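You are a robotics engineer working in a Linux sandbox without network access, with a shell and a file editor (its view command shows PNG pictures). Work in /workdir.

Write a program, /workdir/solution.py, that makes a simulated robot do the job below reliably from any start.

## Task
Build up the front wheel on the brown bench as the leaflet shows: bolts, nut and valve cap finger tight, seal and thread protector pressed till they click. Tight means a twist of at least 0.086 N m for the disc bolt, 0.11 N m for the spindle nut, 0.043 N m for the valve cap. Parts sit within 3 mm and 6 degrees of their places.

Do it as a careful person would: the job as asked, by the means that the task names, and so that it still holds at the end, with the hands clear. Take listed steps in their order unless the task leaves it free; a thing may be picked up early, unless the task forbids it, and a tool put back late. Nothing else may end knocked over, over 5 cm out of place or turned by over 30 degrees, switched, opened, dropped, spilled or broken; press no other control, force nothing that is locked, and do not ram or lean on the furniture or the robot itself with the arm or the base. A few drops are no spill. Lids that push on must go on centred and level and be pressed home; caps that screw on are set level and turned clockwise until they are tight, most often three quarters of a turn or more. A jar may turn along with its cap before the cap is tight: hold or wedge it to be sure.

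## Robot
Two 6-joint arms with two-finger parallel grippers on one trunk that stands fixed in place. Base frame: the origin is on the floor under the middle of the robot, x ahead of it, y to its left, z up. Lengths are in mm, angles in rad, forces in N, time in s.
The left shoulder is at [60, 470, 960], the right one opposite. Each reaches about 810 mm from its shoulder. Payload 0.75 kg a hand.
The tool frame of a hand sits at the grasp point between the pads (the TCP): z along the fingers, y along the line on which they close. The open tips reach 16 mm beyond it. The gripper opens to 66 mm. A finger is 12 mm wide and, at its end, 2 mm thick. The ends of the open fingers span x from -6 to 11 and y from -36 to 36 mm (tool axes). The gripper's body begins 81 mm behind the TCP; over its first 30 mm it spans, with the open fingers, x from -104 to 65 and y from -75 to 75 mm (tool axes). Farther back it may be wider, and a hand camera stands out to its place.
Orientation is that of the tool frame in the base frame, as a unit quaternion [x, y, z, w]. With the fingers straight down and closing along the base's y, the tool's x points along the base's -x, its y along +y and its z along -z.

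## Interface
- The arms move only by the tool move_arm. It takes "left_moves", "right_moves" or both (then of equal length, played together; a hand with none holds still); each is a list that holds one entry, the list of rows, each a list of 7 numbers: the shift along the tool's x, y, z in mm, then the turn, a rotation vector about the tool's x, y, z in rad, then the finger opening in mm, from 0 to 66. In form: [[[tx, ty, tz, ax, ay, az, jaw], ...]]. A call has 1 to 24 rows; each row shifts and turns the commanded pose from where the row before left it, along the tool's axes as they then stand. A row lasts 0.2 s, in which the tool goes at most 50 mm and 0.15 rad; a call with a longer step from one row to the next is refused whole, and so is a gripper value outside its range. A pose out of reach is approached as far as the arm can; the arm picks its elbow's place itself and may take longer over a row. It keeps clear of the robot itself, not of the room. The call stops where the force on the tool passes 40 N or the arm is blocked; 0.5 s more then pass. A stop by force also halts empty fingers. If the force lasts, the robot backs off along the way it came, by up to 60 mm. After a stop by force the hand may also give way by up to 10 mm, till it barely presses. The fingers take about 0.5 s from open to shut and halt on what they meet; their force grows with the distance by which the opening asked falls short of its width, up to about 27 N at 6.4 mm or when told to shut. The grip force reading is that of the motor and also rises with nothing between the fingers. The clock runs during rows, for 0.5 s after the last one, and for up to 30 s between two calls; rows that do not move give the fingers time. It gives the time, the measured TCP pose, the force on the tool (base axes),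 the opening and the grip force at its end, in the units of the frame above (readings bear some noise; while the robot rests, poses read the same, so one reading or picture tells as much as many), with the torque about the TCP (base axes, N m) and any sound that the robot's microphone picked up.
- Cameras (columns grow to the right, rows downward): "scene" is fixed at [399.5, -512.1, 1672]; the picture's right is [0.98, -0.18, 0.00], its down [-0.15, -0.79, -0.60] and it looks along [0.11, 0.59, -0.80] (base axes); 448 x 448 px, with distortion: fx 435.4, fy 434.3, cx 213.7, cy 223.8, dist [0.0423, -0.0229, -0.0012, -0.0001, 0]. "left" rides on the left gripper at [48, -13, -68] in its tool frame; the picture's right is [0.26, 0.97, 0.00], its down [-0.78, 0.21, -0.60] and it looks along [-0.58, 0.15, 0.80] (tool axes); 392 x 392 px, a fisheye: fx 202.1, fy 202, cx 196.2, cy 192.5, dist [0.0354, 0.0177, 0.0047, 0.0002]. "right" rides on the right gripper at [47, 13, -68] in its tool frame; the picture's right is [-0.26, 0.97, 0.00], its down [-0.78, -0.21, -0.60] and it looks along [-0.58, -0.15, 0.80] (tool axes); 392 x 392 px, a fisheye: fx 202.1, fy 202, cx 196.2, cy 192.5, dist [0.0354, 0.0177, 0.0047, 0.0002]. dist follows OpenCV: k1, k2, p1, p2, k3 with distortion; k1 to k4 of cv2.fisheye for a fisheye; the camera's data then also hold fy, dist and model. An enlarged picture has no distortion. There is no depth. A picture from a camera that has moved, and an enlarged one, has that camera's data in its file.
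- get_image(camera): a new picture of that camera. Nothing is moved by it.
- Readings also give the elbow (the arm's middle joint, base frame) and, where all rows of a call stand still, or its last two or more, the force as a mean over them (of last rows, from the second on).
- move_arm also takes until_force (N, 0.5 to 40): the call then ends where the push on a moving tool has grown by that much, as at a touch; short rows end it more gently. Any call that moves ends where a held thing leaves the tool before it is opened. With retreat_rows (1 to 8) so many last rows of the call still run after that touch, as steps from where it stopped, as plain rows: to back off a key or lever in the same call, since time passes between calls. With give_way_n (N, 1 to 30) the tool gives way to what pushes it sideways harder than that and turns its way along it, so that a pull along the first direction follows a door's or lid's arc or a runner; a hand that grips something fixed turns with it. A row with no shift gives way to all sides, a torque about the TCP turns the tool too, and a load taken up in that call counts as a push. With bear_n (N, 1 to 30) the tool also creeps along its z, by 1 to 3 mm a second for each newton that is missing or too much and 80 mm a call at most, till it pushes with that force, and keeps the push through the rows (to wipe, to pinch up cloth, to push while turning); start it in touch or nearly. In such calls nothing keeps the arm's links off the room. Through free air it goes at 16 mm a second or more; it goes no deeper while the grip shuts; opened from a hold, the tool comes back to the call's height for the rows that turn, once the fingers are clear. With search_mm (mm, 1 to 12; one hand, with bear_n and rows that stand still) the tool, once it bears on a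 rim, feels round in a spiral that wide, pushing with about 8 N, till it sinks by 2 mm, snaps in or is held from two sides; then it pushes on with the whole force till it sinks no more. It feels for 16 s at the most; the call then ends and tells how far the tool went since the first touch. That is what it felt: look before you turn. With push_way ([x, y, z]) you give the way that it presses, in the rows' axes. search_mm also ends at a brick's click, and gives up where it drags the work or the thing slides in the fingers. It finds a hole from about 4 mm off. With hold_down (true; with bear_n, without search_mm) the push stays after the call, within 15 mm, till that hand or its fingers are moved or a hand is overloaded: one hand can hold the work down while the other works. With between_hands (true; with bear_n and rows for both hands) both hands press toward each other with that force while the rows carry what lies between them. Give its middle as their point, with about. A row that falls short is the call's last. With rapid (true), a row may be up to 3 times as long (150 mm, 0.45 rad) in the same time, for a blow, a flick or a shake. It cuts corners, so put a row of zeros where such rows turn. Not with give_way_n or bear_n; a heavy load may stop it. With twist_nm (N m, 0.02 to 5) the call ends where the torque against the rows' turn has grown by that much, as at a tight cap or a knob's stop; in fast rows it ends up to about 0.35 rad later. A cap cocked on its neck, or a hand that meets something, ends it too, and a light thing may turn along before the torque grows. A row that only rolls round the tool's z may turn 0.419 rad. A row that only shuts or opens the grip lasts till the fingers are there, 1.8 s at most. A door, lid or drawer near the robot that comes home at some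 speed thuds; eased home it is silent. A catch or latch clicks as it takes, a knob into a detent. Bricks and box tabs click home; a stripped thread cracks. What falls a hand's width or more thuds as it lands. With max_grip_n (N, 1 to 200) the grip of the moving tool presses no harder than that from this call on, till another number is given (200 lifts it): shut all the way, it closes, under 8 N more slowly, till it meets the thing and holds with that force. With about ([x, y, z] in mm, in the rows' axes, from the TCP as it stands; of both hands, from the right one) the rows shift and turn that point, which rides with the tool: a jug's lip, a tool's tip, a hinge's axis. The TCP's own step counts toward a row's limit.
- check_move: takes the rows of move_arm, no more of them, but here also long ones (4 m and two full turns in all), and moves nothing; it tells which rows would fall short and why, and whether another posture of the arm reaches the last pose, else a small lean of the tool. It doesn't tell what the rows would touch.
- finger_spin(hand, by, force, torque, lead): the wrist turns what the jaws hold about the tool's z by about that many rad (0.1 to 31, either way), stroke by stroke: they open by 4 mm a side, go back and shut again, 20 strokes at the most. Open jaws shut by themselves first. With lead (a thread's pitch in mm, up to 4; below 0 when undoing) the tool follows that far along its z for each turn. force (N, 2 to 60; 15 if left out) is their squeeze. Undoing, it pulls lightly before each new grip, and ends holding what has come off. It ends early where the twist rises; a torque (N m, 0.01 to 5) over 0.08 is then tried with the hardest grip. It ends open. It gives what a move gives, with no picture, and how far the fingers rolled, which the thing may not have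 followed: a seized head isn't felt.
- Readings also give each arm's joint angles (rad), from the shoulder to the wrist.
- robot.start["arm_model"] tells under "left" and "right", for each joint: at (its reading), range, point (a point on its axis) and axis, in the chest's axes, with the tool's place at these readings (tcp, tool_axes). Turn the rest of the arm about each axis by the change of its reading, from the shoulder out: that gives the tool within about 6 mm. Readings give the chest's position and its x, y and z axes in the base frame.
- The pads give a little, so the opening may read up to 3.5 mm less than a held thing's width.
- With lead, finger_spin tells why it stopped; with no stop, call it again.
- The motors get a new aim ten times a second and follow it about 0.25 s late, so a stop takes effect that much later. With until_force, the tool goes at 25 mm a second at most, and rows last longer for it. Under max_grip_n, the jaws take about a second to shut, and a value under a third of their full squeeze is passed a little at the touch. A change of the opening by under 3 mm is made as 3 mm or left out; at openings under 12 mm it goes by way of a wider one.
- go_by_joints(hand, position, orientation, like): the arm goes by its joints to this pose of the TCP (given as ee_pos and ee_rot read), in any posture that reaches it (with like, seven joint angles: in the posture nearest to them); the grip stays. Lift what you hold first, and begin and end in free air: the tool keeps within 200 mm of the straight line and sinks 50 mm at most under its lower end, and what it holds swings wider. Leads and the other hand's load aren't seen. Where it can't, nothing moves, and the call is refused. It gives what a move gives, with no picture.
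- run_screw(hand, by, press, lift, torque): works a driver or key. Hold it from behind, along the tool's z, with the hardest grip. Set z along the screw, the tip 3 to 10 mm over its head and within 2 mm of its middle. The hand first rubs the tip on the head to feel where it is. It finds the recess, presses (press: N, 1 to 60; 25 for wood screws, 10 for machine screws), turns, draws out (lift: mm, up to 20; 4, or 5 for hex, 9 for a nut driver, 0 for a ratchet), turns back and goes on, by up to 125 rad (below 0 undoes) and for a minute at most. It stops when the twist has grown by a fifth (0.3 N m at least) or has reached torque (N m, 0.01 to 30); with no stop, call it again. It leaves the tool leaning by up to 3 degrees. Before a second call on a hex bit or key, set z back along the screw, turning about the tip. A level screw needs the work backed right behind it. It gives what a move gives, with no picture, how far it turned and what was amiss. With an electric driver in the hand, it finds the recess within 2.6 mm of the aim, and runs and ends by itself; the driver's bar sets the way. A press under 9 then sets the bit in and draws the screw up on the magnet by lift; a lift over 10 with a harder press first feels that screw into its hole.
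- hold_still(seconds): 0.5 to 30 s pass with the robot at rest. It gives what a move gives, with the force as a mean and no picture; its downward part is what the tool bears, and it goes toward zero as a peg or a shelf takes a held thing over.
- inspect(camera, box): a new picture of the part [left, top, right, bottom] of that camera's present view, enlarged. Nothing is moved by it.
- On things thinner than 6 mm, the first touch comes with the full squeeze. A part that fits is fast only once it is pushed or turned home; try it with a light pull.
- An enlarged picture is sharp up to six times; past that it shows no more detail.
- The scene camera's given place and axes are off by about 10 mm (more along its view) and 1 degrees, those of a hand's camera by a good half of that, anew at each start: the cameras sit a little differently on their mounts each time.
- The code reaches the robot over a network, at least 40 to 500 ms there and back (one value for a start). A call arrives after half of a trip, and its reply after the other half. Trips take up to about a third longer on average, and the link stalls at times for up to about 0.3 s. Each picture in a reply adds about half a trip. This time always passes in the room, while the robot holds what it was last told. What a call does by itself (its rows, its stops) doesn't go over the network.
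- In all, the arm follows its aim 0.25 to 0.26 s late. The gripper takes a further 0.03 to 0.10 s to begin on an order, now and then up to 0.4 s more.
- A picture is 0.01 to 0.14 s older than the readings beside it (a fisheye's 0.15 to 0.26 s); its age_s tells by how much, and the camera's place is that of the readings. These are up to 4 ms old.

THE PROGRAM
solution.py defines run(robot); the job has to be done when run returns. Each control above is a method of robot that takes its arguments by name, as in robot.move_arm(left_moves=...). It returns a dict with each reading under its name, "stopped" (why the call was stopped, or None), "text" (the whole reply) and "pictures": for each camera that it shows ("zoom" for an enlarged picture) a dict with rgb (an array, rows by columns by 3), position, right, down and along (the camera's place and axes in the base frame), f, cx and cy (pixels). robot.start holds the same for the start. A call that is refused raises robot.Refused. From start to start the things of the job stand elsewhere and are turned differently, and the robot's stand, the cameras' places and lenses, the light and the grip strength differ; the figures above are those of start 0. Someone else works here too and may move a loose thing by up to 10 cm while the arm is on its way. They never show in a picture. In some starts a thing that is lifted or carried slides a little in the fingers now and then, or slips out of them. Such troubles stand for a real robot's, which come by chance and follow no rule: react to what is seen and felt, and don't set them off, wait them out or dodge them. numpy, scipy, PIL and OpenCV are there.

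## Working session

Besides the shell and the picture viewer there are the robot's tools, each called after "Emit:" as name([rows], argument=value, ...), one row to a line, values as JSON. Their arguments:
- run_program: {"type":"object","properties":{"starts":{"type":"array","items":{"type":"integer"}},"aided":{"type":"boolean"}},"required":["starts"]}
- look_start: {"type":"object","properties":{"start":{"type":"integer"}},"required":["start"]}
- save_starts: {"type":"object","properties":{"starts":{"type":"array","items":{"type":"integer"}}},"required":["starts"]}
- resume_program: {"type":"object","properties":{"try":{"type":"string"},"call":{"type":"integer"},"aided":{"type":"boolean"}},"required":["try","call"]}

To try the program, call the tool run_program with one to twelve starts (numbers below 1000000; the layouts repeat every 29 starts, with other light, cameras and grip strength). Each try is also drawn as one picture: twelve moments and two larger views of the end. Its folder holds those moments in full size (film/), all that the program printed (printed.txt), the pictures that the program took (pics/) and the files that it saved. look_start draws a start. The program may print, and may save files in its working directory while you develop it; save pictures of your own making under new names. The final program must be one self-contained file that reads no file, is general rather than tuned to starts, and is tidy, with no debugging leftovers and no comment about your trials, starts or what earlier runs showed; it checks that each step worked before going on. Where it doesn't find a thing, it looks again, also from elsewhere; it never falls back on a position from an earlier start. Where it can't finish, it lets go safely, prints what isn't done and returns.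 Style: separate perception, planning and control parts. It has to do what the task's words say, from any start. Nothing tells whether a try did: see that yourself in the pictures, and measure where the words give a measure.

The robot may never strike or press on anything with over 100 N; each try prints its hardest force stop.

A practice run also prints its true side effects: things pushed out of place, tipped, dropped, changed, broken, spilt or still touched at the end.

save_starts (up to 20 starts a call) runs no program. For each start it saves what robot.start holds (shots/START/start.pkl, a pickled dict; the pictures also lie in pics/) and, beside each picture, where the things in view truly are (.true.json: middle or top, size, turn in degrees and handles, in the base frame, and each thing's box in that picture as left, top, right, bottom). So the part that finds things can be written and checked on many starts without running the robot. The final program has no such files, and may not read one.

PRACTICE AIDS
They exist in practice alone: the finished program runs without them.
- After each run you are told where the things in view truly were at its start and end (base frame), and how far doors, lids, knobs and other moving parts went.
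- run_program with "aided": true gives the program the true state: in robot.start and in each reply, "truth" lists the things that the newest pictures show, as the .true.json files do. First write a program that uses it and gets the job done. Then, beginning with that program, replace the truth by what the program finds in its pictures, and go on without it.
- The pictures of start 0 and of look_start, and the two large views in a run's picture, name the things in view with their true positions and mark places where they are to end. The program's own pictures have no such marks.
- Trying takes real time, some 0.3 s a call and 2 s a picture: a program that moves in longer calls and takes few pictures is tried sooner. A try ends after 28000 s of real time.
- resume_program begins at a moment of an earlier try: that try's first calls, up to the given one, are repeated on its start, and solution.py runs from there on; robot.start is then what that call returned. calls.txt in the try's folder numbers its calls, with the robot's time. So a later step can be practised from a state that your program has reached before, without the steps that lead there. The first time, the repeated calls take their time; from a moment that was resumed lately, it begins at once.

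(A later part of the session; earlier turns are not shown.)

```bash
cd /workdir && cat src/f_plan.py src/g_arm.py
```

```text
# =====================================================================================
# Planning: postures and routes that keep clear of the room
# =====================================================================================

JOINT_LOW = np.array([-3.0, -1.7, 0.33, -2.3, 0.2, -2.9])
JOINT_HIGH = np.array([3.0, 1.19, 2.9, 2.3, 2.1, 2.9])
ROOMY = 18.0    # more clearance than this makes a grip no better


def hand_points(opening):
    """Points on the hand's skin, in the tool's frame; the fingertips come first."""
    points = []
    for z, back, front, inner, outer in [(16, -2, 8.6, 0, 2), (8, -5, 11.5, 0.5, 5),
                                         (0, -8, 14.5, 1.5, 7.5), (-8, -10.5, 17.5, 2.5, 10),
                                         (-16, -13, 20, 3.5, 12.5), (-30, -19, 26, 5, 17),
                                         (-45, -24, 31, 6, 24), (-60, -28, 34, 6, 32),
                                         (-81, -28, 34, 0, 40)]:
        points += [(x, side * (opening / 2 + y), z) for x in (back, (back + front) / 2, front)
                   for y in (inner, outer) for side in (-1, 1)]
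    points += product((-35, 45), (-56, -28, 0, 28, 56), (-81, -111))
    points += product((66,), (-30, 0, 30), (-80, -105))
    points += product((50,), (-25, 0, 25), (-62,))
    points += product((-104, -70), (-23, 0, 23), (-81, -125))
    points += product((-35, 35), (-35, 35), (-150, -200))
    return np.array(points, float)


def finger_gap(tool, opening, points):
    """The least distance of these points from the two wedge-shaped fingers."""
    x, y, z = apply(inverse(tool), points).T
    back, out = 16 - z, np.abs(y) - opening / 2
    return np.max([-back, 0.94 * (-2 - 0.364 * back - x), 0.94 * (x - 8.6 - 0.37 * back),
                   0.11 * back - out, 0.95 * (out - 2 - 0.33 * back)], 0).min()


def post_points(at, radius, low, high):
    """Points on the wall of an upright post."""
    rim = radius * level(np.arange(16) * np.pi / 8) + [at[0], at[1], 0]
    return np.vstack([rim + z * UP for z in np.linspace(low, high, 9)])


def box_gap(points, low, high):
    out = np.maximum(np.array(low) - points, points - np.array(high))
    return length(np.maximum(out, 0)) + np.minimum(out.max(-1), 0)


def post_gap(points, x, y, radius, top):
    out = np.stack([length(points[..., :2] - [x, y]) - radius, points[..., 2] - top], -1)
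    return length(np.maximum(out, 0)) + np.minimum(out.max(-1), 0)


def hand_pose(place, yaw, lean, point=TOE):
    """The tool's pose that brings a point of the hand to this place."""
    axes = tool_axes(yaw, lean)
    return pose(axes, np.asarray(place, float) - axes @ point)


def grip_pose(axis, toe, yaw, lean, roll=0.0):
    """The tool's pose with the pads at an upright axis and the toes at this height."""
    tool = hand_pose([axis[0], axis[1], 0], yaw, lean, PAD)
    tool = shifted(tool, (toe - apply(tool, TOE)[2]) * UP)
    return turned(tool, from_rotvec(roll * level(yaw)), apply(tool, PAD)) if roll else tool


def poses_round(tool, axis, angle, step=0.1):
    """The poses of a swing about an upright axis."""
    count = int(abs(angle) / step) + 1
    return [turned(tool, rot_z(angle * (i + 1) / count), axis) for i in range(count)]


def yaw_of(tool):
    return heading(np.cross(tool[:3, 1], UP))


def poses_between(a, b, count):
    turn = to_rotvec(a[:3, :3].T @ b[:3, :3])
    start, way = apply(a, TIP), apply(b, TIP) - apply(a, TIP)
    steps = [(a[:3, :3] @ from_rotvec(turn * t), t) for t in np.arange(1, count + 1) / count]
    return [pose(axes, start + way * t - axes @ TIP) for axes, t in steps]


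class Room:
    """What the arms have to keep clear of. Loose things are lists of upright posts."""

    def __init__(self):
        self.wheel = None
        self.posts = {}

    @property
    def hub(self):
        return self.wheel[:3, 3]

    def note(self, part):
        self.posts[part] = [(*part.place[:2], 0.55 * part.kind.width, part.top[2])]

    def gap(self, points, ignore=()):
        """Distance from each point to the nearest obstacle."""
        gaps = [box_gap(points, (-900, -612, 0), (184, 612, 837))]
        if "bench" not in ignore:
            gaps.append(points[..., 2] - BENCH)
        if self.wheel is None:
            return np.minimum(gaps[0], box_gap(points, (250, -900, 0), (2000, 900, SPINDLE_TOP)))
        own = points - [self.hub[0], self.hub[1], 0]
        radius = length(own[..., :2])
        gaps += [np.hypot(radius - 245, own[..., 2] - 810) - 41,                # tyre
                 post_gap(own, 0, 0, 215, 835),                                 # rim and spokes
                 box_gap(own, (-232, -224, 0), (232, 224, 771)),                # wheel stand
                 box_gap(own, (143, -2000, 0), (900, 2000, 902)),               # shelf
                 box_gap(own, (150, -330, 0), (900, 330, 1200)),                # leaflet
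                 box_gap(own, (-2000, 565, 0), (900, 2000, 2000)),              # wall
                 box_gap(own, (-340, -2000, 0), (900, -560, 765))]              # the next bench
        gaps += [post_gap(points, *post) for name, posts in self.posts.items()
                 if name not in ignore for post in posts]
        return np.min(gaps, 0)


class Planner:
    """Finds the postures and routes of one arm."""

    def __init__(self, linkage, room):
        self.linkage, self.room = linkage, room

    def bearing_of(self, place):
        return heading(np.asarray(place) - self.linkage.shoulder)

    def reaches(self, tool):
        q = self.linkage.joints(tool)
        return bool(np.all(q > JOINT_LOW) and np.all(q < JOINT_HIGH))

    def strain(self, tool):
        """Grows as the arm nears its full stretch, or the wrist is straight or wound up."""
        q = self.linkage.joints(tool)
        return (4 * max(0, 0.75 - q[2]) + 6 * max(0, 0.5 - q[4]) + 0.4 * abs(q[3])
                + 0.4 * abs(q[5]))

    def clearance(self, tool, opening, ignore=(), load=()):
        """The least distance of the hand, its load and the forearm from the room."""
        skin = np.vstack([hand_points(opening), np.reshape(load, (-1, 3))])
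        _, points, _ = self.linkage.frames(self.linkage.joints(tool))
        gaps = self.room.gap(np.vstack([apply(tool, skin), np.linspace(points[2], points[3], 5)]),
                             ignore)
        return min(gaps[:-5].min(), gaps[-5:].min() - 40)

    def grasp(self, kind, place, leans, turn=None, ignore=()):
        """The merit and the pose of the best grip on an upright part; turn is that of its flats."""
        best, bearing = (-np.inf, None), self.bearing_of(place)
        yaws = bearing + np.arange(-100, 101, 10) * DEG
        if kind.flats and turn is not None:
            yaws = bearing + wrap(turn - bearing, 60 * DEG) + np.arange(-2, 3) * 60 * DEG
        for lean, yaw in product(leans, yaws):
            tool = grip_pose(place, place[2] + kind.toe, yaw, lean)
            if self.reaches(tool) and self.reaches(shifted(tool, 40 * UP)):
                merit = -4 * self.strain(tool) - 6 * abs(lean - leans[0])
                if merit + ROOMY > best[0]:
                    gap = self.clearance(tool, kind.width + 12, ("bench", *ignore))
                    if gap > 3 and merit + min(gap, ROOMY) > best[0]:
                        best = merit + min(gap, ROOMY), tool
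        return best

    def views(self, place, distance=200):
        """Merits and poses, the best first, of slanting looks at a place along the fingers."""
        views, yaws = [], self.bearing_of(place) + np.arange(-80, 81, 20) * DEG
        for yaw, lean in product(yaws, np.array([10, 25, 40, 55]) * DEG):
            tool = hand_pose(place, yaw, lean, np.array([48 - 0.2 * distance, 0, distance - 70]))
            if self.reaches(tool) and self.clearance(tool, 66) > 25:
                sight = np.linspace(place, apply(tool, LENS), 9)[2:]
                gap = self.room.gap(sight, ("bench", *self.room.posts)).min()
                views.append((min(gap, 60) / 20 - self.strain(tool) - 3 * abs(lean - 25 * DEG), tool))
        return sorted(views, key=lambda view: -view[0])

    def varied_views(self, place, count):
        """Poses, as unlike as can be, in which the camera sees the place ahead of the fingers."""
        bearing, tools = self.bearing_of(place), []
        nearest = min(length((place - self.linkage.shoulder)[:2]) - 20, 700)
        for back, side, height, yaw, lean in product((0, 60, 130), (-130, 0, 130), (955, 1020, 1090),
                                                     range(-75, 76, 25), range(0, 61, 15)):
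            tip = self.linkage.shoulder * [1, 1, 0] + rot_z(bearing) @ [nearest - back, side, height]
            tool = hand_pose(tip, bearing + yaw * DEG, lean * DEG)
            sight = unit(place - apply(tool, LENS))
            x, y, z = sight @ tool[:3, :3]
            if (sight[2] < -0.5 and -0.25 * z < x < 0.15 * z and abs(y) < 0.6 * z
                    and self.reaches(tool) and self.strain(tool) < 2
                    and self.clearance(tool, 66) > 40):
                tools.append(tool)
        joints, chosen = np.array([self.linkage.joints(tool) for tool in tools]), []
        novelty = 1 / (1 + length(joints - joints.mean(0)))
        for _ in range(min(count, len(tools))):
            chosen.append(novelty.argmax())
            novelty = length((joints[:, None] - joints[chosen]) * [4, 2, 2, 1, 2, 1]).min(1)
        return [tools[i] for i in chosen]

    def stroke(self, axis, toes, opening, posts):
        """The lean and the first and last heading of the longest free turn about an axis."""
        best, yaws = (-np.inf, None), self.bearing_of(axis) + np.arange(120, -121, -3) * DEG
        for lean in np.arange(5, 56, 5) * DEG:
            run = []
            for yaw in yaws:
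                tools = [grip_pose(axis, toe, yaw, lean) for toe in toes]
                free = (all(map(self.reaches, tools)) and finger_gap(tools[0], opening, posts) > 2
                        and self.clearance(tools[0], opening, ("hub",)) > 6)
                run = (run + [(yaw, self.strain(tools[0]))])[-41:] if free else []
                if len(run) > 1:
                    merit = (np.sqrt(run[0][0] - yaw) - 0.25 * lean
                             - 0.12 * max(strain for _, strain in run))
                    best = max(best, (merit, (lean, run[0][0], yaw)))
        return best[1]

    def lifted(self, tool, by):
        """The pose that much higher, drawn in as far as the arm's reach demands."""
        tool = shifted(tool, by * UP)
        wrist = self.linkage.wrist(tool)
        excess = length(wrist[:2]) - np.sqrt(max(595 ** 2 - wrist[2] ** 2, 0))
        return shifted(tool, -max(excess, 0) * level(heading(wrist)))

    def swing(self, a, b, step):
        """Postures from one pose to another with every joint moving evenly."""
        qa, qb = self.linkage.joints(a), self.linkage.joints(b)
        marks = [self.linkage.tool(q) for q in np.linspace(qa, qb, 5)]
        hops = [twist_between(*pair) for pair in zip(marks, marks[1:])]
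        count = 4 * max(max(length(hop[:3]) / step, length(hop[3:]) / 0.11) for hop in hops)
        count = int(max(count, np.abs(qb - qa).max() / 0.15)) + 1
        return [self.linkage.tool(q) for q in np.linspace(qa, qb, count + 1)[1:]]

    def route(self, start, goal, opening, load=(), step=35):
        """Poses that lead up, across and down, no higher than it takes to keep clear."""
        def least_gap(path):
            return min(self.clearance(tool, opening, load=load) for tool in path)

        def leg(a, b):
            return poses_between(a, b, int(np.ceil(length(b[:3, 3] - a[:3, 3]) / (0.6 * step))))

        best = -np.inf, self.swing(start, goal, step)
        for height in np.arange(min(start[2, 3], goal[2, 3]), 1120, 25):
            above = [self.lifted(tool, height - tool[2, 3]) if height > tool[2, 3] + 1 else tool
                     for tool in (start, goal)]
            up, down = leg(start, above[0]), leg(goal, above[1])
            up, down = ([end] + list(takewhile(self.reaches, way))
                        for end, way in ((start, up), (goal, down)))
            across = self.swing(up[-1], down[-1], step)
            gap = least_gap([up[-1]] + across)
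            if gap > best[0] + 1:
                best = gap, up[1:] + across + down[-2::-1]
            if gap > 28:
                break
        return best[1]


def bench_cells(hub):
    """Middles of the patches into which the bench top round the wheel is parted."""
    rows = np.arange(-280, 120, 95)
    return [np.array([hub[0] + x, hub[1] + y, BENCH]) for i, x in enumerate(rows)
            for y in np.arange(-465, 500, 95)[::(-1) ** i] if np.hypot(x, y) > 270]


def handover_spot(giver, taker, kind, lean, ignore):
    """A free place on the bench where one arm can set a part down and the other take it."""
    room, best = taker.room, (-np.inf, None)
    for x, y in product(np.arange(-305, -90, 15), np.arange(-420, -100, 15)):
        place = np.array([room.hub[0] + x, room.hub[1] + y, BENCH])
        if room.gap(place + 3 * UP, ("bench", *ignore)) > 35:
            merit = taker.grasp(kind, place, [lean], ignore=ignore)[0]
            if merit > best[0]:
                merit = min(merit, giver.grasp(kind, place, [10 * DEG], ignore=ignore)[0])
                best = max(best, (merit, place), key=lambda option: option[0])
    return best[1]


DISC_PAD = np.array([3.4, 0.0, 7.0])     # the point of the hand that holds the disc's inner ring


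def ring_grip(disc, window, side, lean, roll):
    """One finger in the disc's middle and one in a window; the roll keeps the disc from sagging."""
    place = disc[:3, 3] + 41.2 * level(window) - DISC_THICKNESS / 2 * UP
    tool = hand_pose(place, window + side * np.pi / 2, lean, DISC_PAD)
    return turned(tool, from_rotvec(-roll * level(window + np.pi / 2)), place)


def plan_disc(planner, disc):
    """The grip's window, side and lean, and the tool's pose for letting go over the hub."""
    hub, best = planner.room.hub, (np.inf, None)
    spindle = post_points(hub, 6, SPIGOT, SPINDLE_TOP)
    offsets = [r * level(a) for r in range(0, 15, 2) for a in np.arange(16 if r else 1) * np.pi / 8]
    for lean, side, window in product(np.arange(10, 51, 5) * DEG, (1, -1),
                                      np.array([22.5, -22.5, 157.5, -157.5]) * DEG):
        take = ring_grip(disc, heading(disc[:3, 0]) + window, side, lean, 15 * DEG)
        if not (all(map(planner.reaches, (take, shifted(take, 120 * UP))))
                and planner.clearance(take, 33, ("bench", "disc")) > 8):
            continue
        for quarter in np.arange(4) * np.pi / 2:
            give = ring_grip(pose(at=hub), quarter + window, side, lean, 7 * DEG)
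            give = shifted(give, (SPIGOT + 1.5 - apply(give, hand_points(25))[:, 2].min()) * UP)
            if not all(map(planner.reaches, (give, shifted(give, 55 * UP)))):
                continue
            for offset in offsets:
                if finger_gap(shifted(give, offset), 32, spindle) > 2.5:
                    cost = (planner.strain(take) + planner.strain(shifted(give, 55 * UP))
                            + length(offset) / 6 + lean)
                    if cost < best[0]:
                        best = cost, (window, side, lean, shifted(give, offset))
                    break
    return best[1]


def spoke_grip(planner):
    """The tool's pose, in the frame of the disc on the hub, that holds one of its near spokes."""
    seat, depth, grips = pose(at=planner.room.hub + DISC_THICKNESS * UP), 11, []
    for spoke, lean in product(np.array([135, 180]) * DEG, np.arange(10, 36, 5) * DEG):
        radius = 68.5 - (depth * np.tan(lean + 20 * DEG) - 10 * np.cos(lean)) / 2
        grip = hand_pose(radius * level(spoke) - depth * UP, spoke + np.pi, lean)
        if planner.reaches(shifted(seat @ grip, 30 * UP)):
            grips.append((planner.strain(seat @ grip) + abs(lean - 20 * DEG), grip))
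    return min(grips, key=lambda option: option[0])[1]


# =====================================================================================
# Control: one soft arm
# =====================================================================================

class Trouble(Exception):
    """A step didn't work."""


class Arm:
    """Moves one hand to true poses, allowing for its joints' friction, sag and give."""
    PLAY = np.array([2.6, 14.5, 7.3, 2.5, 4.5, 3]) * 1e-3   # rad by which friction holds joints back
    SAG = np.array([2.8, 1.9, 8, 3]) * 1e-3                 # rad to the N m of the arm's weight
    GIVE = np.array([14.5, 4.1, 3.2, 19, 11, 90]) * 1e-3    # rad to the N m of a load
    RUN_UP = np.array([-3, 12, -10, -3, -5, -3]) * 1e-3     # the last motion before a precise stop
    OPEN = 66.0

    def __init__(self, robot, side, calibration, planner):
        self.robot, self.side, self.calibration, self.planner = robot, side, calibration, planner
        self.linkage = planner.linkage
        self.jaw, self.load, self.weight, self.sounds = self.OPEN, (), 0.0, []
        self.lag = np.zeros(6)
        self.read(robot.start)
        self.rest()

    def read(self, reply):
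        def reading(name):
            return np.array(reply[f"{self.side}_{name}"], float)

        axes = Rotation.from_quat(reading("ee_rot")).as_matrix()
        self.joints = self.linkage.joints(pose(axes, reading("ee_pos")))
        self.posture, self.force = reading("joint angles"), reading("wrist_force")
        self.width, self.torque = float(reading("gripper_width")), reading("wrist_torque")
        self.still = False
        if reply.get("heard"):
            self.sounds.append(str(reply["heard"]))
        return reply

    @property
    def tool(self):
        return self.calibration.true_tool(self.side, self.joints)

    def at(self, point=TOE):
        return apply(self.tool, point)

    def send(self, aims, jaws=None, **options):
        """Plays commanded poses as rows; tells why that was stopped, or None."""
        rows, before = [], self.aim
        for aim, jaw in zip(aims, jaws or [self.jaw] * len(aims)):
            hop = twist_between(before, aim)
            count = int(max(length(hop[:3]) / 45, length(hop[3:]) / 0.145)) + 1
            for step in poses_between(before, aim, count):
                rows.append((step, [float(v) for v in (*twist_between(before, step), jaw)]))
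                before = step
        for first in range(0, len(rows), 24):
            batch = rows[first:first + 24]
            self.aim, self.jaw = batch[-1][0], batch[-1][1][6]
            moves = {f"{self.side}_moves": [[row for _, row in batch]]}
            reply = self.read(self.robot.move_arm(**moves, **options))
            if reply["stopped"] or "out of reach" in reply["text"]:
                self.rest()
                return reply["stopped"] or "out of reach"
        return None

    def command(self, aim):
        """Sets the commanded pose outright, which suits only one that is very near."""
        try:
            self.aim, before = aim, self.aim
            self.read(self.robot.go_by_joints(
                hand=self.side, position=aim[:3, 3].tolist(), like=self.posture.tolist(),
                orientation=Rotation.from_matrix(aim[:3, :3]).as_quat().tolist()))
        except self.robot.Refused:
            self.aim = before
            return False
        return True

    def rest(self):
        """Takes the present pose as the commanded one, which a stop leaves unknown."""
        self.goal, self.way, self.push = self.tool, np.zeros(6), np.zeros(3)
        self.aim = self.linkage.tool(self.joints)
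        self.command(self.aim_for(self.joints))

    def give(self, q, push, point):
        """How far the joints yield when this point of the hand pushes with that force."""
        levers = self.linkage.jacobian(q, apply(self.linkage.tool(q), point))[:3] / 1000
        return self.GIVE * (push @ levers)

    def aim_for(self, q, point=TOE):
        """The command under which the joints come to these readings, the way they now move."""
        sag = np.r_[0, self.SAG * self.calibration.weight_torques(self.side, q), 0]
        give = self.give(q, self.push, point)
        if self.weight:
            give += self.give(q, self.weight * UP, np.mean(self.load, 0))
        return self.linkage.tool(q + self.lag - sag + self.PLAY * self.way + give)

    def follow(self, tools, push=(0, 0, 0), point=TOE, **options):
        """Goes through the poses, a row for each, while the push changes by 5 N a row."""
        start, change = self.push, np.array(push, float) - self.push
        rise = max(1, int(np.ceil(length(change) / 5)))
        aims, before = [], self.calibration.joints_for(self.side, self.goal)
        tools = list(tools) + [tools[-1]] * (rise - len(tools))
        path = [self.calibration.joints_for(self.side, tool) for tool in tools]
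        if np.any(path < np.minimum(JOINT_LOW, before) - 0.12) or np.any(path > JOINT_HIGH + 0.1):
            raise Trouble(f"the {self.side} arm can't take a pose that the step needs")
        for row, q in enumerate(path):
            self.way, before = np.clip(self.way + (q - before) / 0.004, -1, 1), q
            self.push = start + change * min(1, (row + 1) / rise)
            aims.append(self.aim_for(q, point))
        self.goal = tools[-1]
        return self.send(aims, **options)

    def move(self, tool, step=12.0, **options):
        """Goes straight, by so many mm a row."""
        hop = twist_between(self.goal, tool)
        count = int(max(length(hop[:3]) / step, length(hop[3:]) / 0.08)) + 1
        return self.follow(poses_between(self.goal, tool, count), **options)

    def shift(self, by, **options):
        return self.move(shifted(self.goal, by), **options)

    def travel(self, tool, step=35.0):
        """Goes there round what is in the way."""
        stopped = self.follow(self.planner.route(self.goal, tool, max(self.jaw, self.width),
                                                 self.load, step))
        if stopped:
            raise Trouble(f"the {self.side} arm was stopped on its way: {stopped}")

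    def approach(self, tool):
        """Comes to a near pose with each joint on the same side of its friction every time."""
        q = self.calibration.joints_for(self.side, tool)
        self.way = -np.sign(self.RUN_UP)
        stopped = self.send([self.aim_for(q - self.RUN_UP)])
        if stopped:
            return stopped
        self.goal, self.way = tool, np.sign(self.RUN_UP)
        return None if self.command(self.aim_for(q)) else self.send([self.aim_for(q)])

    def settle(self, tool, point=TOE, side=0.7, height=1.2, tries=8):
        """Corrects the command, in free air, till the point is that near to its place."""
        far = length(twist_between(self.goal, tool) * [1, 1, 1, 100, 100, 100]) > 3
        if (far or self.push.any()) and self.move(tool, step=8):
            return False
        for attempt in range(tries):
            if self.approach(tool):
                return False
            miss = self.at(point) - apply(tool, point)
            if (length(miss[:2]) < side and abs(miss[2]) < height
                    and length(twist_between(self.tool, tool)[3:]) < 1 * DEG):
                return True
            self.learn(0.9 if length(miss) > 1.5 else 0.5)
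        return False

    def learn(self, gain):
        miss = self.calibration.joints_for(self.side, self.goal) - self.joints
        self.lag = np.clip(self.lag + gain * miss, -0.025, 0.025)

    def drag(self, tool, point, limit, near=0.4):
        """Pulls a held thing level with a growing force till the point is at its place."""
        push = np.zeros(3)
        for _ in range(12):
            stopped = self.move(tool, step=3, push=push, point=point)
            miss = (apply(tool, point) - self.at(point))[:2]
            if stopped or length(miss) < near:
                break
            levers = self.linkage.jacobian(self.joints, self.at(point))[:2]
            push[:2] += 700 * np.linalg.solve(levers * self.GIVE @ levers.T, miss)
            push *= min(1, limit / length(push))

    def relax(self):
        """Stops pushing on what the hand touches."""
        self.move(self.tool)

    def grip(self, opening, **options):
        self.send([self.aim], [float(np.clip(opening, 0, self.OPEN))], **options)
        return self.width

    def wait(self, seconds=0.5):
        self.read(self.robot.hold_still(seconds=seconds))
        self.still = True

    def come_to_rest(self):
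        if not self.still:
            self.wait(0.6)
```

```bash
cd /workdir && cat src/c_wshapes.py src/e_sight.py src/h_handling.py src/i_shop.py src/j_steps.py
```

```text
def disc_shape():
    """The disc's upper face."""
    shape = ring(28.65, 0, count=48) + ring(109.85, 0, count=48)
    for hole in BOLT_HOLES:
        shape += ring(4.2, 0, hole, 12)
    for spoke in np.arange(8) * 45 * DEG:
        shape += arc(54.9, spoke + 10 * DEG, spoke + 35 * DEG)
        shape += arc(82.5, spoke + 8 * DEG, spoke + 37 * DEG)
        for side in (-5.95, 5.95):
            shape += line(rot_z(spoke) @ [57, side, 0], rot_z(spoke) @ [80, side, 0], 4)
    return shape


def fingers_shape(opening):
    """The outline of the fingertips as the camera sees it, in the tool's frame."""
    corners = np.array([[7.83, 0.22, 16.47], [-1.89, 0.02, 16.1], [7.9, 1.75, 16.45],
                        [-12.41, 2.87, -13.8], [13.08, 12.26, -8.8]]) + [0, opening / 2, 0]
    return sum((line(*corners[ends] * [1, side, 1]) for side in (-1, 1)
                for ends in ([0, 1], [2, 4], [1, 3])), Shape())


DISC_SHAPE = disc_shape()
HUB_SHAPE = sum((ring(3.55, 0, hole, 14) for hole in BOLT_HOLES),
                ring(50, 0, count=80) + ring(5, 45, count=24) + wall(6, 8, 44) + solid(6, -20, 8)
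                + solid(28.5, 0, 4))


@dataclass(frozen=True, eq=False)
class Kind:
    """A small part. Its frame is in the middle of its underside, with any flats facing along y."""
    name: str
    shape: Shape
    width: float
    height: float
    toe: float              # height at which the fingers end when they hold it
    flats: bool = False
    squeeze: float = 0.0    # the opening that is asked for to hold it
    underside: Shape = field(default_factory=Shape)     # what shows only once it is lifted


TUBE = Kind("distance tube", ring(9.3, 60) + ring(6.8, 60) + wall(9.3, 0, 60) + ring(9.3, 0),
            18.6, 60, 46)
BEARING = Kind("ball bearing", ring(6.1, 12) + ring(9.5, 12) + ring(15.5, 12) + ring(18, 12),
               37, 12, 4.5)
SEAL = Kind("dust seal", ring(18.3, 7.5) + ring(10.9, 7.5) + ring(18.3, 0) + solid(18.3, 0, 7.5),
            36.6, 7.5, 2, squeeze=29)
BOLT = Kind("disc bolt", hexagon(12, 24) + ring(8.3, 15.3) + solid(6.5, 15.3, 24),
            12, 24, 17.5, flats=True,
            underside=wall(4, 1, 14) + ring(8.3, 14) + solid(8.3, 14, 15.3))
COLLAR = Kind("short collar", ring(10.1, 21.5) + ring(6.4, 21.5) + wall(10.5, 0, 21.5)
              + ring(10.5, 0), 21, 21.5, 10)
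WASHER = Kind("washer", ring(13, 2.5) + ring(6.4, 2.5), 26, 2.5, -2.5)
NUT = Kind("spindle nut", hexagon(19, 10) + ring(6.2, 10), 19, 10, 2.5, flats=True)
CAP = Kind("valve cap", ring(4, 15.2) + wall(6, 0, 13.2) + ring(6, 0), 12, 15.2, 4)
PROTECTOR = Kind("thread protector", ring(6, 16) + wall(9.6, 0, 12.9) + ring(9.6, 0), 19.2, 16, 4)


@dataclass(frozen=True)
class Signs:
    """What gives a kind of part away on the bench."""
    rings: tuple            # radii of the edges round its top
    patch: float            # radius at which its top has the tint
    tint: tuple             # logs of its red to green and green to blue, less those of the bench
    count: int = 1
    rest: float = 0.0       # how high over the bench its holder keeps it


NEUTRAL = (-0.23, -0.2)
KIT = {TUBE: Signs((6.8, 9.3), 8, NEUTRAL), BEARING: Signs((9.5, 15.5, 18), 12.5, (0.48, 0.02)),
       SEAL: Signs((10.9, 18.3), 16, NEUTRAL), BOLT: Signs((6.3,), 3, (-0.05, 0.55), 4, 6),
       COLLAR: Signs((6.4, 10.1), 8.2, NEUTRAL), WASHER: Signs((6.4, 13), 10, NEUTRAL, rest=14),
       NUT: Signs((6.2, 10), 7.8, NEUTRAL), CAP: Signs((6,), 2, (-1.15, 0.35)),
       PROTECTOR: Signs((9.6,), 4, (0.85, -0.17))}
DISC_REST = BENCH + 19.75       # the disc's upper face as it lies on its rest


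@dataclass(eq=False)
class Part:
    """One of the things of a kind, with its pose as last seen."""
    kind: Kind
    pose: np.ndarray
    landmark: object = None

    @property
    def place(self):
        return self.pose[:3, 3]

    @property
    def middle(self):
        return apply(self.pose, self.kind.height / 2 * UP)

    @property
    def top(self):
        return apply(self.pose, self.kind.height * UP)


# =====================================================================================
# Perception: looking at things with a hand's camera
# =====================================================================================

FINGER_HULL = np.array([[9, -1, 17], [-3, -1, 17], [9, 3, 17], [30, 0, -40], [-35, 0, -70],
                        [30, 37, -40], [-35, 42, -75], [30, 0, -60], [-20, 0, -85]], float)
STANDING = [6, 6, 2.5, 0.02, 0.02, 0.1]     # how far a standing part may be from where it's sought
IN_HAND = [3, 0.7, 3, 0.04, 0.15, 0.04]


def has_tint(picture, top, signs):
    """Whether the top of a part that would be at this place has the right colour."""
    own, bench = (picture.colour(top + radius * level(np.arange(24) * 15 * DEG))
                  for radius in (signs.patch, 27))
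    if own is None or bench is None:
        return False
    tint = -np.diff(np.log((own + 8) / (bench + 8)))
    return length(tint - signs.tint) < 0.06 + 0.5 * length(signs.tint)


def likeliest_parts(found, discs):
    """Of all that might be parts, the best ones: no more than the kit has, and one to a place."""
    parts = []
    for _, part in sorted(found, key=lambda item: -item[0]):
        if (sum(other.kind is part.kind for other in parts) < KIT[part.kind].count
                and all(length((part.place - other.place)[:2]) > 26 for other in parts)
                and all(length(part.place[:2] - disc[:2, 3]) > 110 for disc in discs)):
            parts.append(part)
    return parts


class Eye:
    """The camera on one hand."""

    def __init__(self, robot, arm):
        self.robot, self.arm, self.side = robot, arm, arm.side
        self.calibration = arm.calibration
        self.lens = Picture(robot.get_image(camera=self.side)["pictures"][self.side])

    def aimed(self, picture):
        """The picture with its camera's pose by the latest calibration."""
        joints = self.calibration.joints_at(self.side, picture)
        picture.camera = (self.calibration.true_tool(self.side, joints)
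                          @ self.calibration.mounts[self.side])
        return picture

    def look(self, point, radius, beyond_fingers=True):
        """An enlarged picture of what lies round this point."""
        self.arm.come_to_rest()
        mount, size = self.calibration.mounts[self.side], self.lens.size
        self.lens.camera = self.arm.tool @ mount
        half = self.lens.data["f"] * np.arctan(radius / length(point - self.lens.camera[:3, 3]))
        half = np.clip(half, size / 12, size / 2 - 1)
        middle = np.clip(self.lens.pixels(point), half, size - half)
        box = [round(v) for v in (*(middle - half), *(middle + half))]
        reply = self.robot.inspect(camera=self.side, box=box)
        picture = self.aimed(Picture(reply["pictures"]["zoom"]))
        for side in (-1, 1) * beyond_fingers:
            hull = (FINGER_HULL + [0, self.arm.width / 2, 0]) * [1, side, 1]
            picture.hide(apply(picture.camera @ inverse(mount), hull))
        self.picture = picture
        return picture

    def look_at_fingers(self):
        return self.look(self.arm.tool[:3, 3], 80, beyond_fingers=False)

    def check_fingers(self, pictures):
        """Learns how the camera sits on its mount from the open fingers, dark in all pictures."""
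        picture = Picture({**pictures[0].data, "rgb": np.max([p.rgb for p in pictures], 0)})
        picture.camera = self.calibration.mounts[self.side]
        guesses = [pose(at=depth * unit(TIP - picture.camera[:3, 3])) for depth in range(-34, 35, 2)]
        fit = search_shape(picture, fingers_shape(self.arm.OPEN), guesses, 18,
                           [8, 8, 8, 0.012, 0.012, 0.012], tries=8)
        if fit.good(0.8):
            self.calibration.mounts[self.side] = inverse(fit.from_camera)
        return fit.good(0.8)

    def find_hub(self, middle, reach):
        """The fit of the bare hub somewhere round this place, or None."""
        picture = self.look(middle, reach + 50)
        spots = [spot for scale in (0.94, 1, 1.06) for spot in
                 spot_rings(picture, middle, reach, scale * np.array([50, 28.5, 19]), 1.2, 2)]
        for place, _ in sorted(spots, key=lambda spot: -spot[1])[:4]:
            guesses = [pose(rot_z(turn * DEG), place + depth * unit(place - picture.camera[:3, 3]))
                       for turn, depth in product(range(-42, 45, 6), (-24, -12, 0, 12, 24))]
            fit = self.check_hub(HUB_SHAPE, guesses, 5)
            if fit is not None:
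                return fit
        return None

    def check_hub(self, shape, guesses, reach):
        """The fit of the hub within reach of the guesses, or None."""
        picture = self.look(guesses[0][:3, 3] + 10 * UP, 58 + reach)
        sight = unit(guesses[0][:3, 3] - picture.camera[:3, 3])
        guesses = [shifted(turned(guess, from_rotvec(roll * reach / 700 * sight), guess[:3, 3]),
                           depth * reach / 3 * sight)
                   for guess, depth, roll in product(guesses, (0, -1, 1), (0, -1, 1))]
        fit = search_shape(picture, shape, guesses, reach, [10, 10, 10, 0.05, 0.05, 0.05], tries=8)
        return fit if fit.good(0.7, 0.5) else None

    def find_parts(self, picture, cell, kinds):
        """What may be parts of these kinds in a picture of a patch of the bench, with merits."""
        found = []
        for kind in kinds:
            signs = KIT[kind]
            tops = cell + (signs.rest + kind.height) * UP
            for top, score in spot_rings(picture, tops, 72, signs.rings, 0.6, signs.count + 2):
                if score > 0.25 and has_tint(picture, top, signs):
                    part = Part(kind, pose(at=top - kind.height * UP))
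                    fit = self.fit_standing(part, 4)
                    if fit.good(0.5, 0.7):
                        part.pose = pose(rot_z(heading(fit.pose[:3, 0])), part.place)
                        found.append((score + fit.support + kind.width / 100, part))
        return found

    def find_disc(self, picture, cell):
        """The pose of the disc if it lies on its rest in this patch of the bench, or None."""
        middle = np.array([cell[0], cell[1], DISC_REST])
        for place, score in spot_rings(picture, middle, 72, (28.65, 54.9), 1.2, 1):
            if score > 0.25:
                return self.check_disc([pose(rot_z(a * DEG), place) for a in range(-45, 45, 3)], 6)
        return None

    def fit_standing(self, part, reach):
        kind = part.kind
        picture = self.look(part.middle, 0.6 * max(kind.width, kind.height) + reach + 8)
        turns = np.arange(-3, 3) * 10 * DEG if kind.flats else [0]
        return search_shape(picture, kind.shape, [part.pose @ pose(rot_z(a)) for a in turns], reach,
                            STANDING)

    def check_standing(self, part, reach):
        """Looks for a part near its last place; a sighting refines that and the calibration."""
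        kind, fit, picture = part.kind, self.fit_standing(part, reach), self.picture
        top = picture.at_height(picture.pixels(apply(fit.pose, kind.height * UP)), part.top[2])
        if not (fit.good(0.5) and has_tint(picture, top, KIT[kind])):
            return False
        if part.landmark is None or length(top - part.top) > 4:
            upright = pose(rot_z(heading(fit.pose[:3, 0])), top - kind.height * UP)
            part.landmark = self.calibration.new_landmark(upright, [9, 9, 0.4, 0.01, 0.01, 0.1])
        self.calibration.add(self.side, picture, part.landmark, fit, size_doubt=0.02)
        part.pose = self.calibration.landmarks[part.landmark]
        return True

    def check_held(self, kind, hold):
        """The pose in the tool's frame of a part that was last known to have this one, or None."""
        expected = self.arm.tool @ hold
        picture = self.look(apply(expected, kind.height / 2 * UP),
                            0.6 * max(kind.width, kind.height) + 12, beyond_fingers=False)
        grip = self.arm.at(PAD)
        guesses = [shifted(turned(expected, from_rotvec(a * DEG * expected[:3, 1]), grip), z * UP)
                   for a, z in product((0, -8, 8), (0, -3, 3))]
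        fit = search_shape(picture, kind.shape + kind.underside, guesses, 3, IN_HAND)
        return inverse(self.arm.tool) @ fit.pose if fit.good(0.55, 0.3) else None

    def check_disc(self, guesses, reach):
        """The pose of the disc's upper face near one of the guesses, or None."""
        picture = self.look(guesses[0][:3, 3], 100)
        fit = search_shape(picture, DISC_SHAPE, guesses, reach, [5, 5, 5, 0.1, 0.1, 0.1], tries=8)
        return fit.pose if fit.good(0.6, 0.25) else None


# =====================================================================================
# Control: taking, carrying and setting down the small parts
# =====================================================================================

class Hand:
    """An arm with its camera and what it holds."""

    def __init__(self, arm, eye):
        self.arm, self.eye, self.planner, self.room = arm, eye, arm.planner, arm.planner.room
        self.part, self.hold = None, None

    def park(self, lean=10 * DEG):
        """Stands out of the other arm's way."""
        tool = hand_pose(self.planner.linkage.shoulder + [260 + 200 * np.sin(lean), 0, 40], 0, lean)
        if not np.allclose(tool, self.arm.goal):
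            self.arm.travel(tool)

    def find_fingers(self):
        pictures = []
        for lean in np.array([10, 30, 50, 20, 40, 0]) * DEG:
            self.park(lean)
            pictures.append(self.eye.look_at_fingers())
            if len(pictures) > 2 and self.eye.check_fingers(pictures):
                return
        raise Trouble(f"the {self.arm.side} camera can't make out the fingers")

    def grasp_for(self, part, leans):
        return self.planner.grasp(part.kind, part.place, leans, heading(part.pose[:3, 0]), [part])

    def hover(self, part, leans, height, reach):
        """Stands over the grip on a part and looks at it from there."""
        tool = self.grasp_for(part, leans)[1]
        if tool is None:
            raise Trouble(f"no free way to the {part.kind.name}")
        near = length(twist_between(self.arm.goal, tool) * [1, 1, 1, 200, 200, 200]) < 100
        (self.arm.move if near else self.arm.travel)(self.planner.lifted(tool, height))
        if not self.eye.check_standing(part, reach):
            raise Trouble(f"the {part.kind.name} isn't where it was")
        self.room.note(part)
        yaw, lean = yaw_of(tool), np.arccos(-tool[2, 2])
        if part.kind.flats:
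            yaw += wrap(heading(part.pose[:3, 0]) - yaw, 60 * DEG)
        return grip_pose(part.place, part.place[2] + part.kind.toe, yaw, lean)

    def take(self, part, leans):
        arm, kind = self.arm, part.kind
        arm.jaw, part.landmark = kind.width + 12, None
        above = kind.height - kind.toe + 7
        self.hover(part, leans, above + 55, 22)
        tool = self.hover(part, leans, above, 5)
        arm.settle(shifted(tool, above * UP), PAD, side=1.5, height=2)
        arm.settle(tool, PAD, side=0.9, height=0.9, tries=4)
        arm.grip(kind.squeeze)
        self.hold = inverse(arm.tool) @ pose(rot_z(yaw_of(tool)), part.place)
        self.hold[1, 3] = 0
        self.part, arm.load = part, apply(self.hold, post_points((0, 0), kind.width / 2, 0, 1)[:16])
        del self.room.posts[part]
        arm.shift(25 * UP, step=5)
        self.check_grip()

    def check_grip(self):
        kind = self.part.kind
        if not max(kind.width - 5, kind.squeeze + 0.5) < self.arm.width < kind.width + 3:
            raise Trouble(f"the {kind.name} isn't in the fingers")

    def see_hold(self):
        self.check_grip()
        seen = self.eye.check_held(self.part.kind, self.hold)
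        if seen is not None:
            self.hold = seen

    def tool_for(self, place, yaw):
        """The tool's pose in which the held part stands upright at this place."""
        return pose(rot_z(yaw), place) @ inverse(self.hold)

    def put(self, place, drop_in=0.0, ignore=()):
        """Sets the held part down; drop_in is how deep it goes into what takes it."""
        arm, part = self.arm, self.part
        tool = self.planner.grasp(part.kind, place, [np.arccos(-self.hold[2, 2])], None, ignore)[1]
        if tool is None:
            raise Trouble(f"no way to set the {part.kind.name} down")
        yaw = yaw_of(tool)
        arm.travel(shifted(tool, (drop_in + 15) * UP))
        self.see_hold()
        tool = self.tool_for(place, yaw)
        arm.settle(shifted(tool, (drop_in + 5) * UP), self.hold[:3, 3], side=1.0)
        arm.move(shifted(tool, -UP), step=3)
        part.pose, part.landmark = pose(rot_z(yaw), place), None
        self.room.note(part)
        self.let_go()

    def let_go(self):
        kind = self.part.kind
        self.arm.grip(kind.width + 9)
        self.part, self.arm.load = None, ()
        self.arm.move(self.planner.lifted(self.arm.goal, kind.height - kind.toe + 15), step=8)


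# =====================================================================================
# Control: getting to know the workplace, and fetching parts in it
# =====================================================================================

class Workshop:
    """The two hands, the wheel and the parts."""

    def __init__(self, robot):
        self.room = Room()
        linkages = {side: Linkage(shoulder) for side, shoulder in SHOULDERS.items()}
        self.calibration = Calibration(linkages)
        arms = [Arm(robot, side, self.calibration, Planner(linkage, self.room))
                for side, linkage in linkages.items()]
        self.left, self.right = self.hands = [Hand(arm, Eye(robot, arm)) for arm in arms]
        self.parts, self.disc, self.landmark = [], None, None

    def get_bearings(self):
        for hand in (self.right, self.left):
            hand.find_fingers()
        self.find_wheel()
        for hand, count in ((self.left, 11), (self.right, 7)):
            self.calibrate(hand, count)
            hand.park()

    def find_wheel(self):
        hand = self.left
        for x, y, distance in ((620, 230, 330), (600, 230, 260), (560, 60, 300), (620, 400, 300)):
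            middle = np.array([x, y, FLANGE])
            hand.arm.travel(hand.planner.views(middle, distance)[0][1])
            fit = hand.eye.find_hub(middle, 150)
            if fit is not None:
                guess = pose(rot_z(heading(fit.pose[:3, 0])), [*fit.pose[:2, 3], FLANGE])
                self.landmark = self.calibration.new_landmark(guess, [30, 30, 0.3, 1e-3, 1e-3, 0.1])
                self.note_wheel()
                return
        raise Trouble("the wheel's hub isn't to be seen")

    def note_wheel(self):
        self.room.wheel = self.calibration.landmarks[self.landmark]
        x, y, _ = self.room.hub
        self.room.posts["hub"] = [(x, y, 50, SPIGOT), (x, y, 6, SPINDLE_TOP)]

    def calibrate(self, hand, count):
        """Looks at the hub from many postures, which brings out the errors of the readings."""
        seen, side = 0, hand.arm.side
        for tool in hand.planner.varied_views(self.room.hub, 2 * count):
            hand.arm.travel(tool)
            fit = hand.eye.check_hub(HUB_SHAPE, [self.room.wheel], 40 if seen < 4 else 14)
            if fit is not None:
                self.calibration.add(side, hand.eye.picture, self.landmark, fit, 0.004)
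                self.note_wheel()
                seen += 1
            if seen == count:
                break
        if seen < 4:
            raise Trouble(f"the {side} camera can't make out the hub")

    def scan(self, cells, choice):
        """Gives a picture of each patch of the bench, by the hand that has the better view."""
        plan = [(cell, *max(((hand, hand.planner.views(cell)) for hand in self.hands),
                            key=lambda option: [merit for merit, _ in option[1]])) for cell in cells]
        for cell, hand, views in sorted(plan, key=lambda item: item[1].arm.side):
            if views:
                self.use(hand).arm.travel(views[choice % len(views)][1])
                yield hand.eye, hand.eye.look(cell + 10 * UP, 90), cell

    def use(self, hand):
        """Gives the hand, with the other one out of its way."""
        (self.right if hand is self.left else self.left).park()
        return hand

    def survey(self):
        """Finds all the parts, looking from other sides as long as one is missing."""
        found = []
        for choice in (0, 2, 5):
            for eye, picture, cell in self.scan(bench_cells(self.room.hub), choice):
                found += eye.find_parts(picture, cell, KIT)
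                if self.disc is None:
                    self.disc = eye.find_disc(picture, cell)
            self.parts = likeliest_parts(found, [] if self.disc is None else [self.disc])
            if self.disc is not None and len(self.parts) == sum(s.count for s in KIT.values()):
                break
        for part in self.parts:
            self.room.note(part)


# =====================================================================================
# Control: the steps of the leaflet
# =====================================================================================

class DiscStep:
    """Carries the brake disc to the hub and works it into its seat."""
    WEIGHT = 6.0

    def __init__(self, hand):
        self.arm, self.eye, self.planner, self.room = hand.arm, hand.eye, hand.planner, hand.room

    def see(self, guess, reach, tilts=(0,)):
        fit = self.eye.check_disc(guess, reach, tilts)
        if fit is None:
            raise Trouble("the brake disc isn't where it should be")
        return fit.pose

    def bring(self, disc):
        arm, plan = self.arm, plan_disc(self.planner, disc)
        if plan is None:
            raise Trouble("no way to carry the brake disc")
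        window, side, lean, release = plan

        def grip():
            return ring_grip(disc, heading(disc[:3, 0]) + window, side, lean, 15 * DEG)

        arm.jaw = 33
        arm.travel(nudged(grip(), [0, 0, -45, 0, 0, 0]))
        disc = self.see(disc, 15)
        arm.settle(nudged(grip(), [0, 0, -24, 0, 0, 0]), DISC_PAD)
        arm.settle(grip(), DISC_PAD, side=1, height=1, tries=3)
        arm.grip(0)
        hold = inverse(arm.tool) @ disc
        arm.load, arm.weight = apply(hold, 110 * level(np.arange(24) * 15 * DEG)), self.WEIGHT
        self.room.posts.pop("disc", None)
        arm.shift(40 * UP, step=5)
        arm.travel(shifted(release, 55 * UP), step=20)
        release = release @ hold @ inverse(self.see(arm.tool @ hold, 6, (-3, 0, 3))) @ arm.tool
        arm.settle(shifted(release, 48 * UP), DISC_PAD, side=2, height=3)
        arm.settle(shifted(release, 5 * UP), DISC_PAD)
        arm.move(release, step=2)
        arm.weight /= 2
        arm.move(release)
        arm.load, arm.weight = (), 0.0
        arm.grip(31)
        arm.move(nudged(release, [0, 0, -20, 0, 0, 0]), step=5)
        arm.move(self.planner.lifted(arm.goal, 30))

    def seat(self):
        arm, grip = self.arm, spoke_grip(self.planner)
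        for _ in range(8):
            seat = pose(at=self.room.hub + DISC_THICKNESS * UP)
            arm.jaw = 50
            arm.travel(self.planner.lifted(seat @ grip, 70))
            disc = self.see(shifted(seat, 2 * UP), 14, (-3, 0, 3))
            miss = twist_between(seat, disc)
            print("disc", miss / [1, 1, 1, DEG, DEG, DEG])
            if length(miss[:3]) < 1.5 and tilt_of(disc) < 0.7 * DEG and abs(miss[5]) < 0.4 * DEG:
                return
            arm.jaw = 24
            arm.settle(shifted(disc @ grip, 17 * UP), side=1.2, height=2)
            arm.move(disc @ grip, step=4)
            if arm.grip(0) > 8:
                arm.load, arm.weight = [inverse(grip)[:3, 3]], self.WEIGHT / 2
                arm.drag(shifted(seat @ grip, (arm.tool - seat @ grip)[2, 3] * UP), arm.load[0], 14,
                         near=0.3)
                arm.load, arm.weight = (), 0.0
                arm.relax()
            arm.grip(24)
            arm.shift(20 * UP, step=6)
        raise Trouble("the brake disc doesn't sit in its seat")
```

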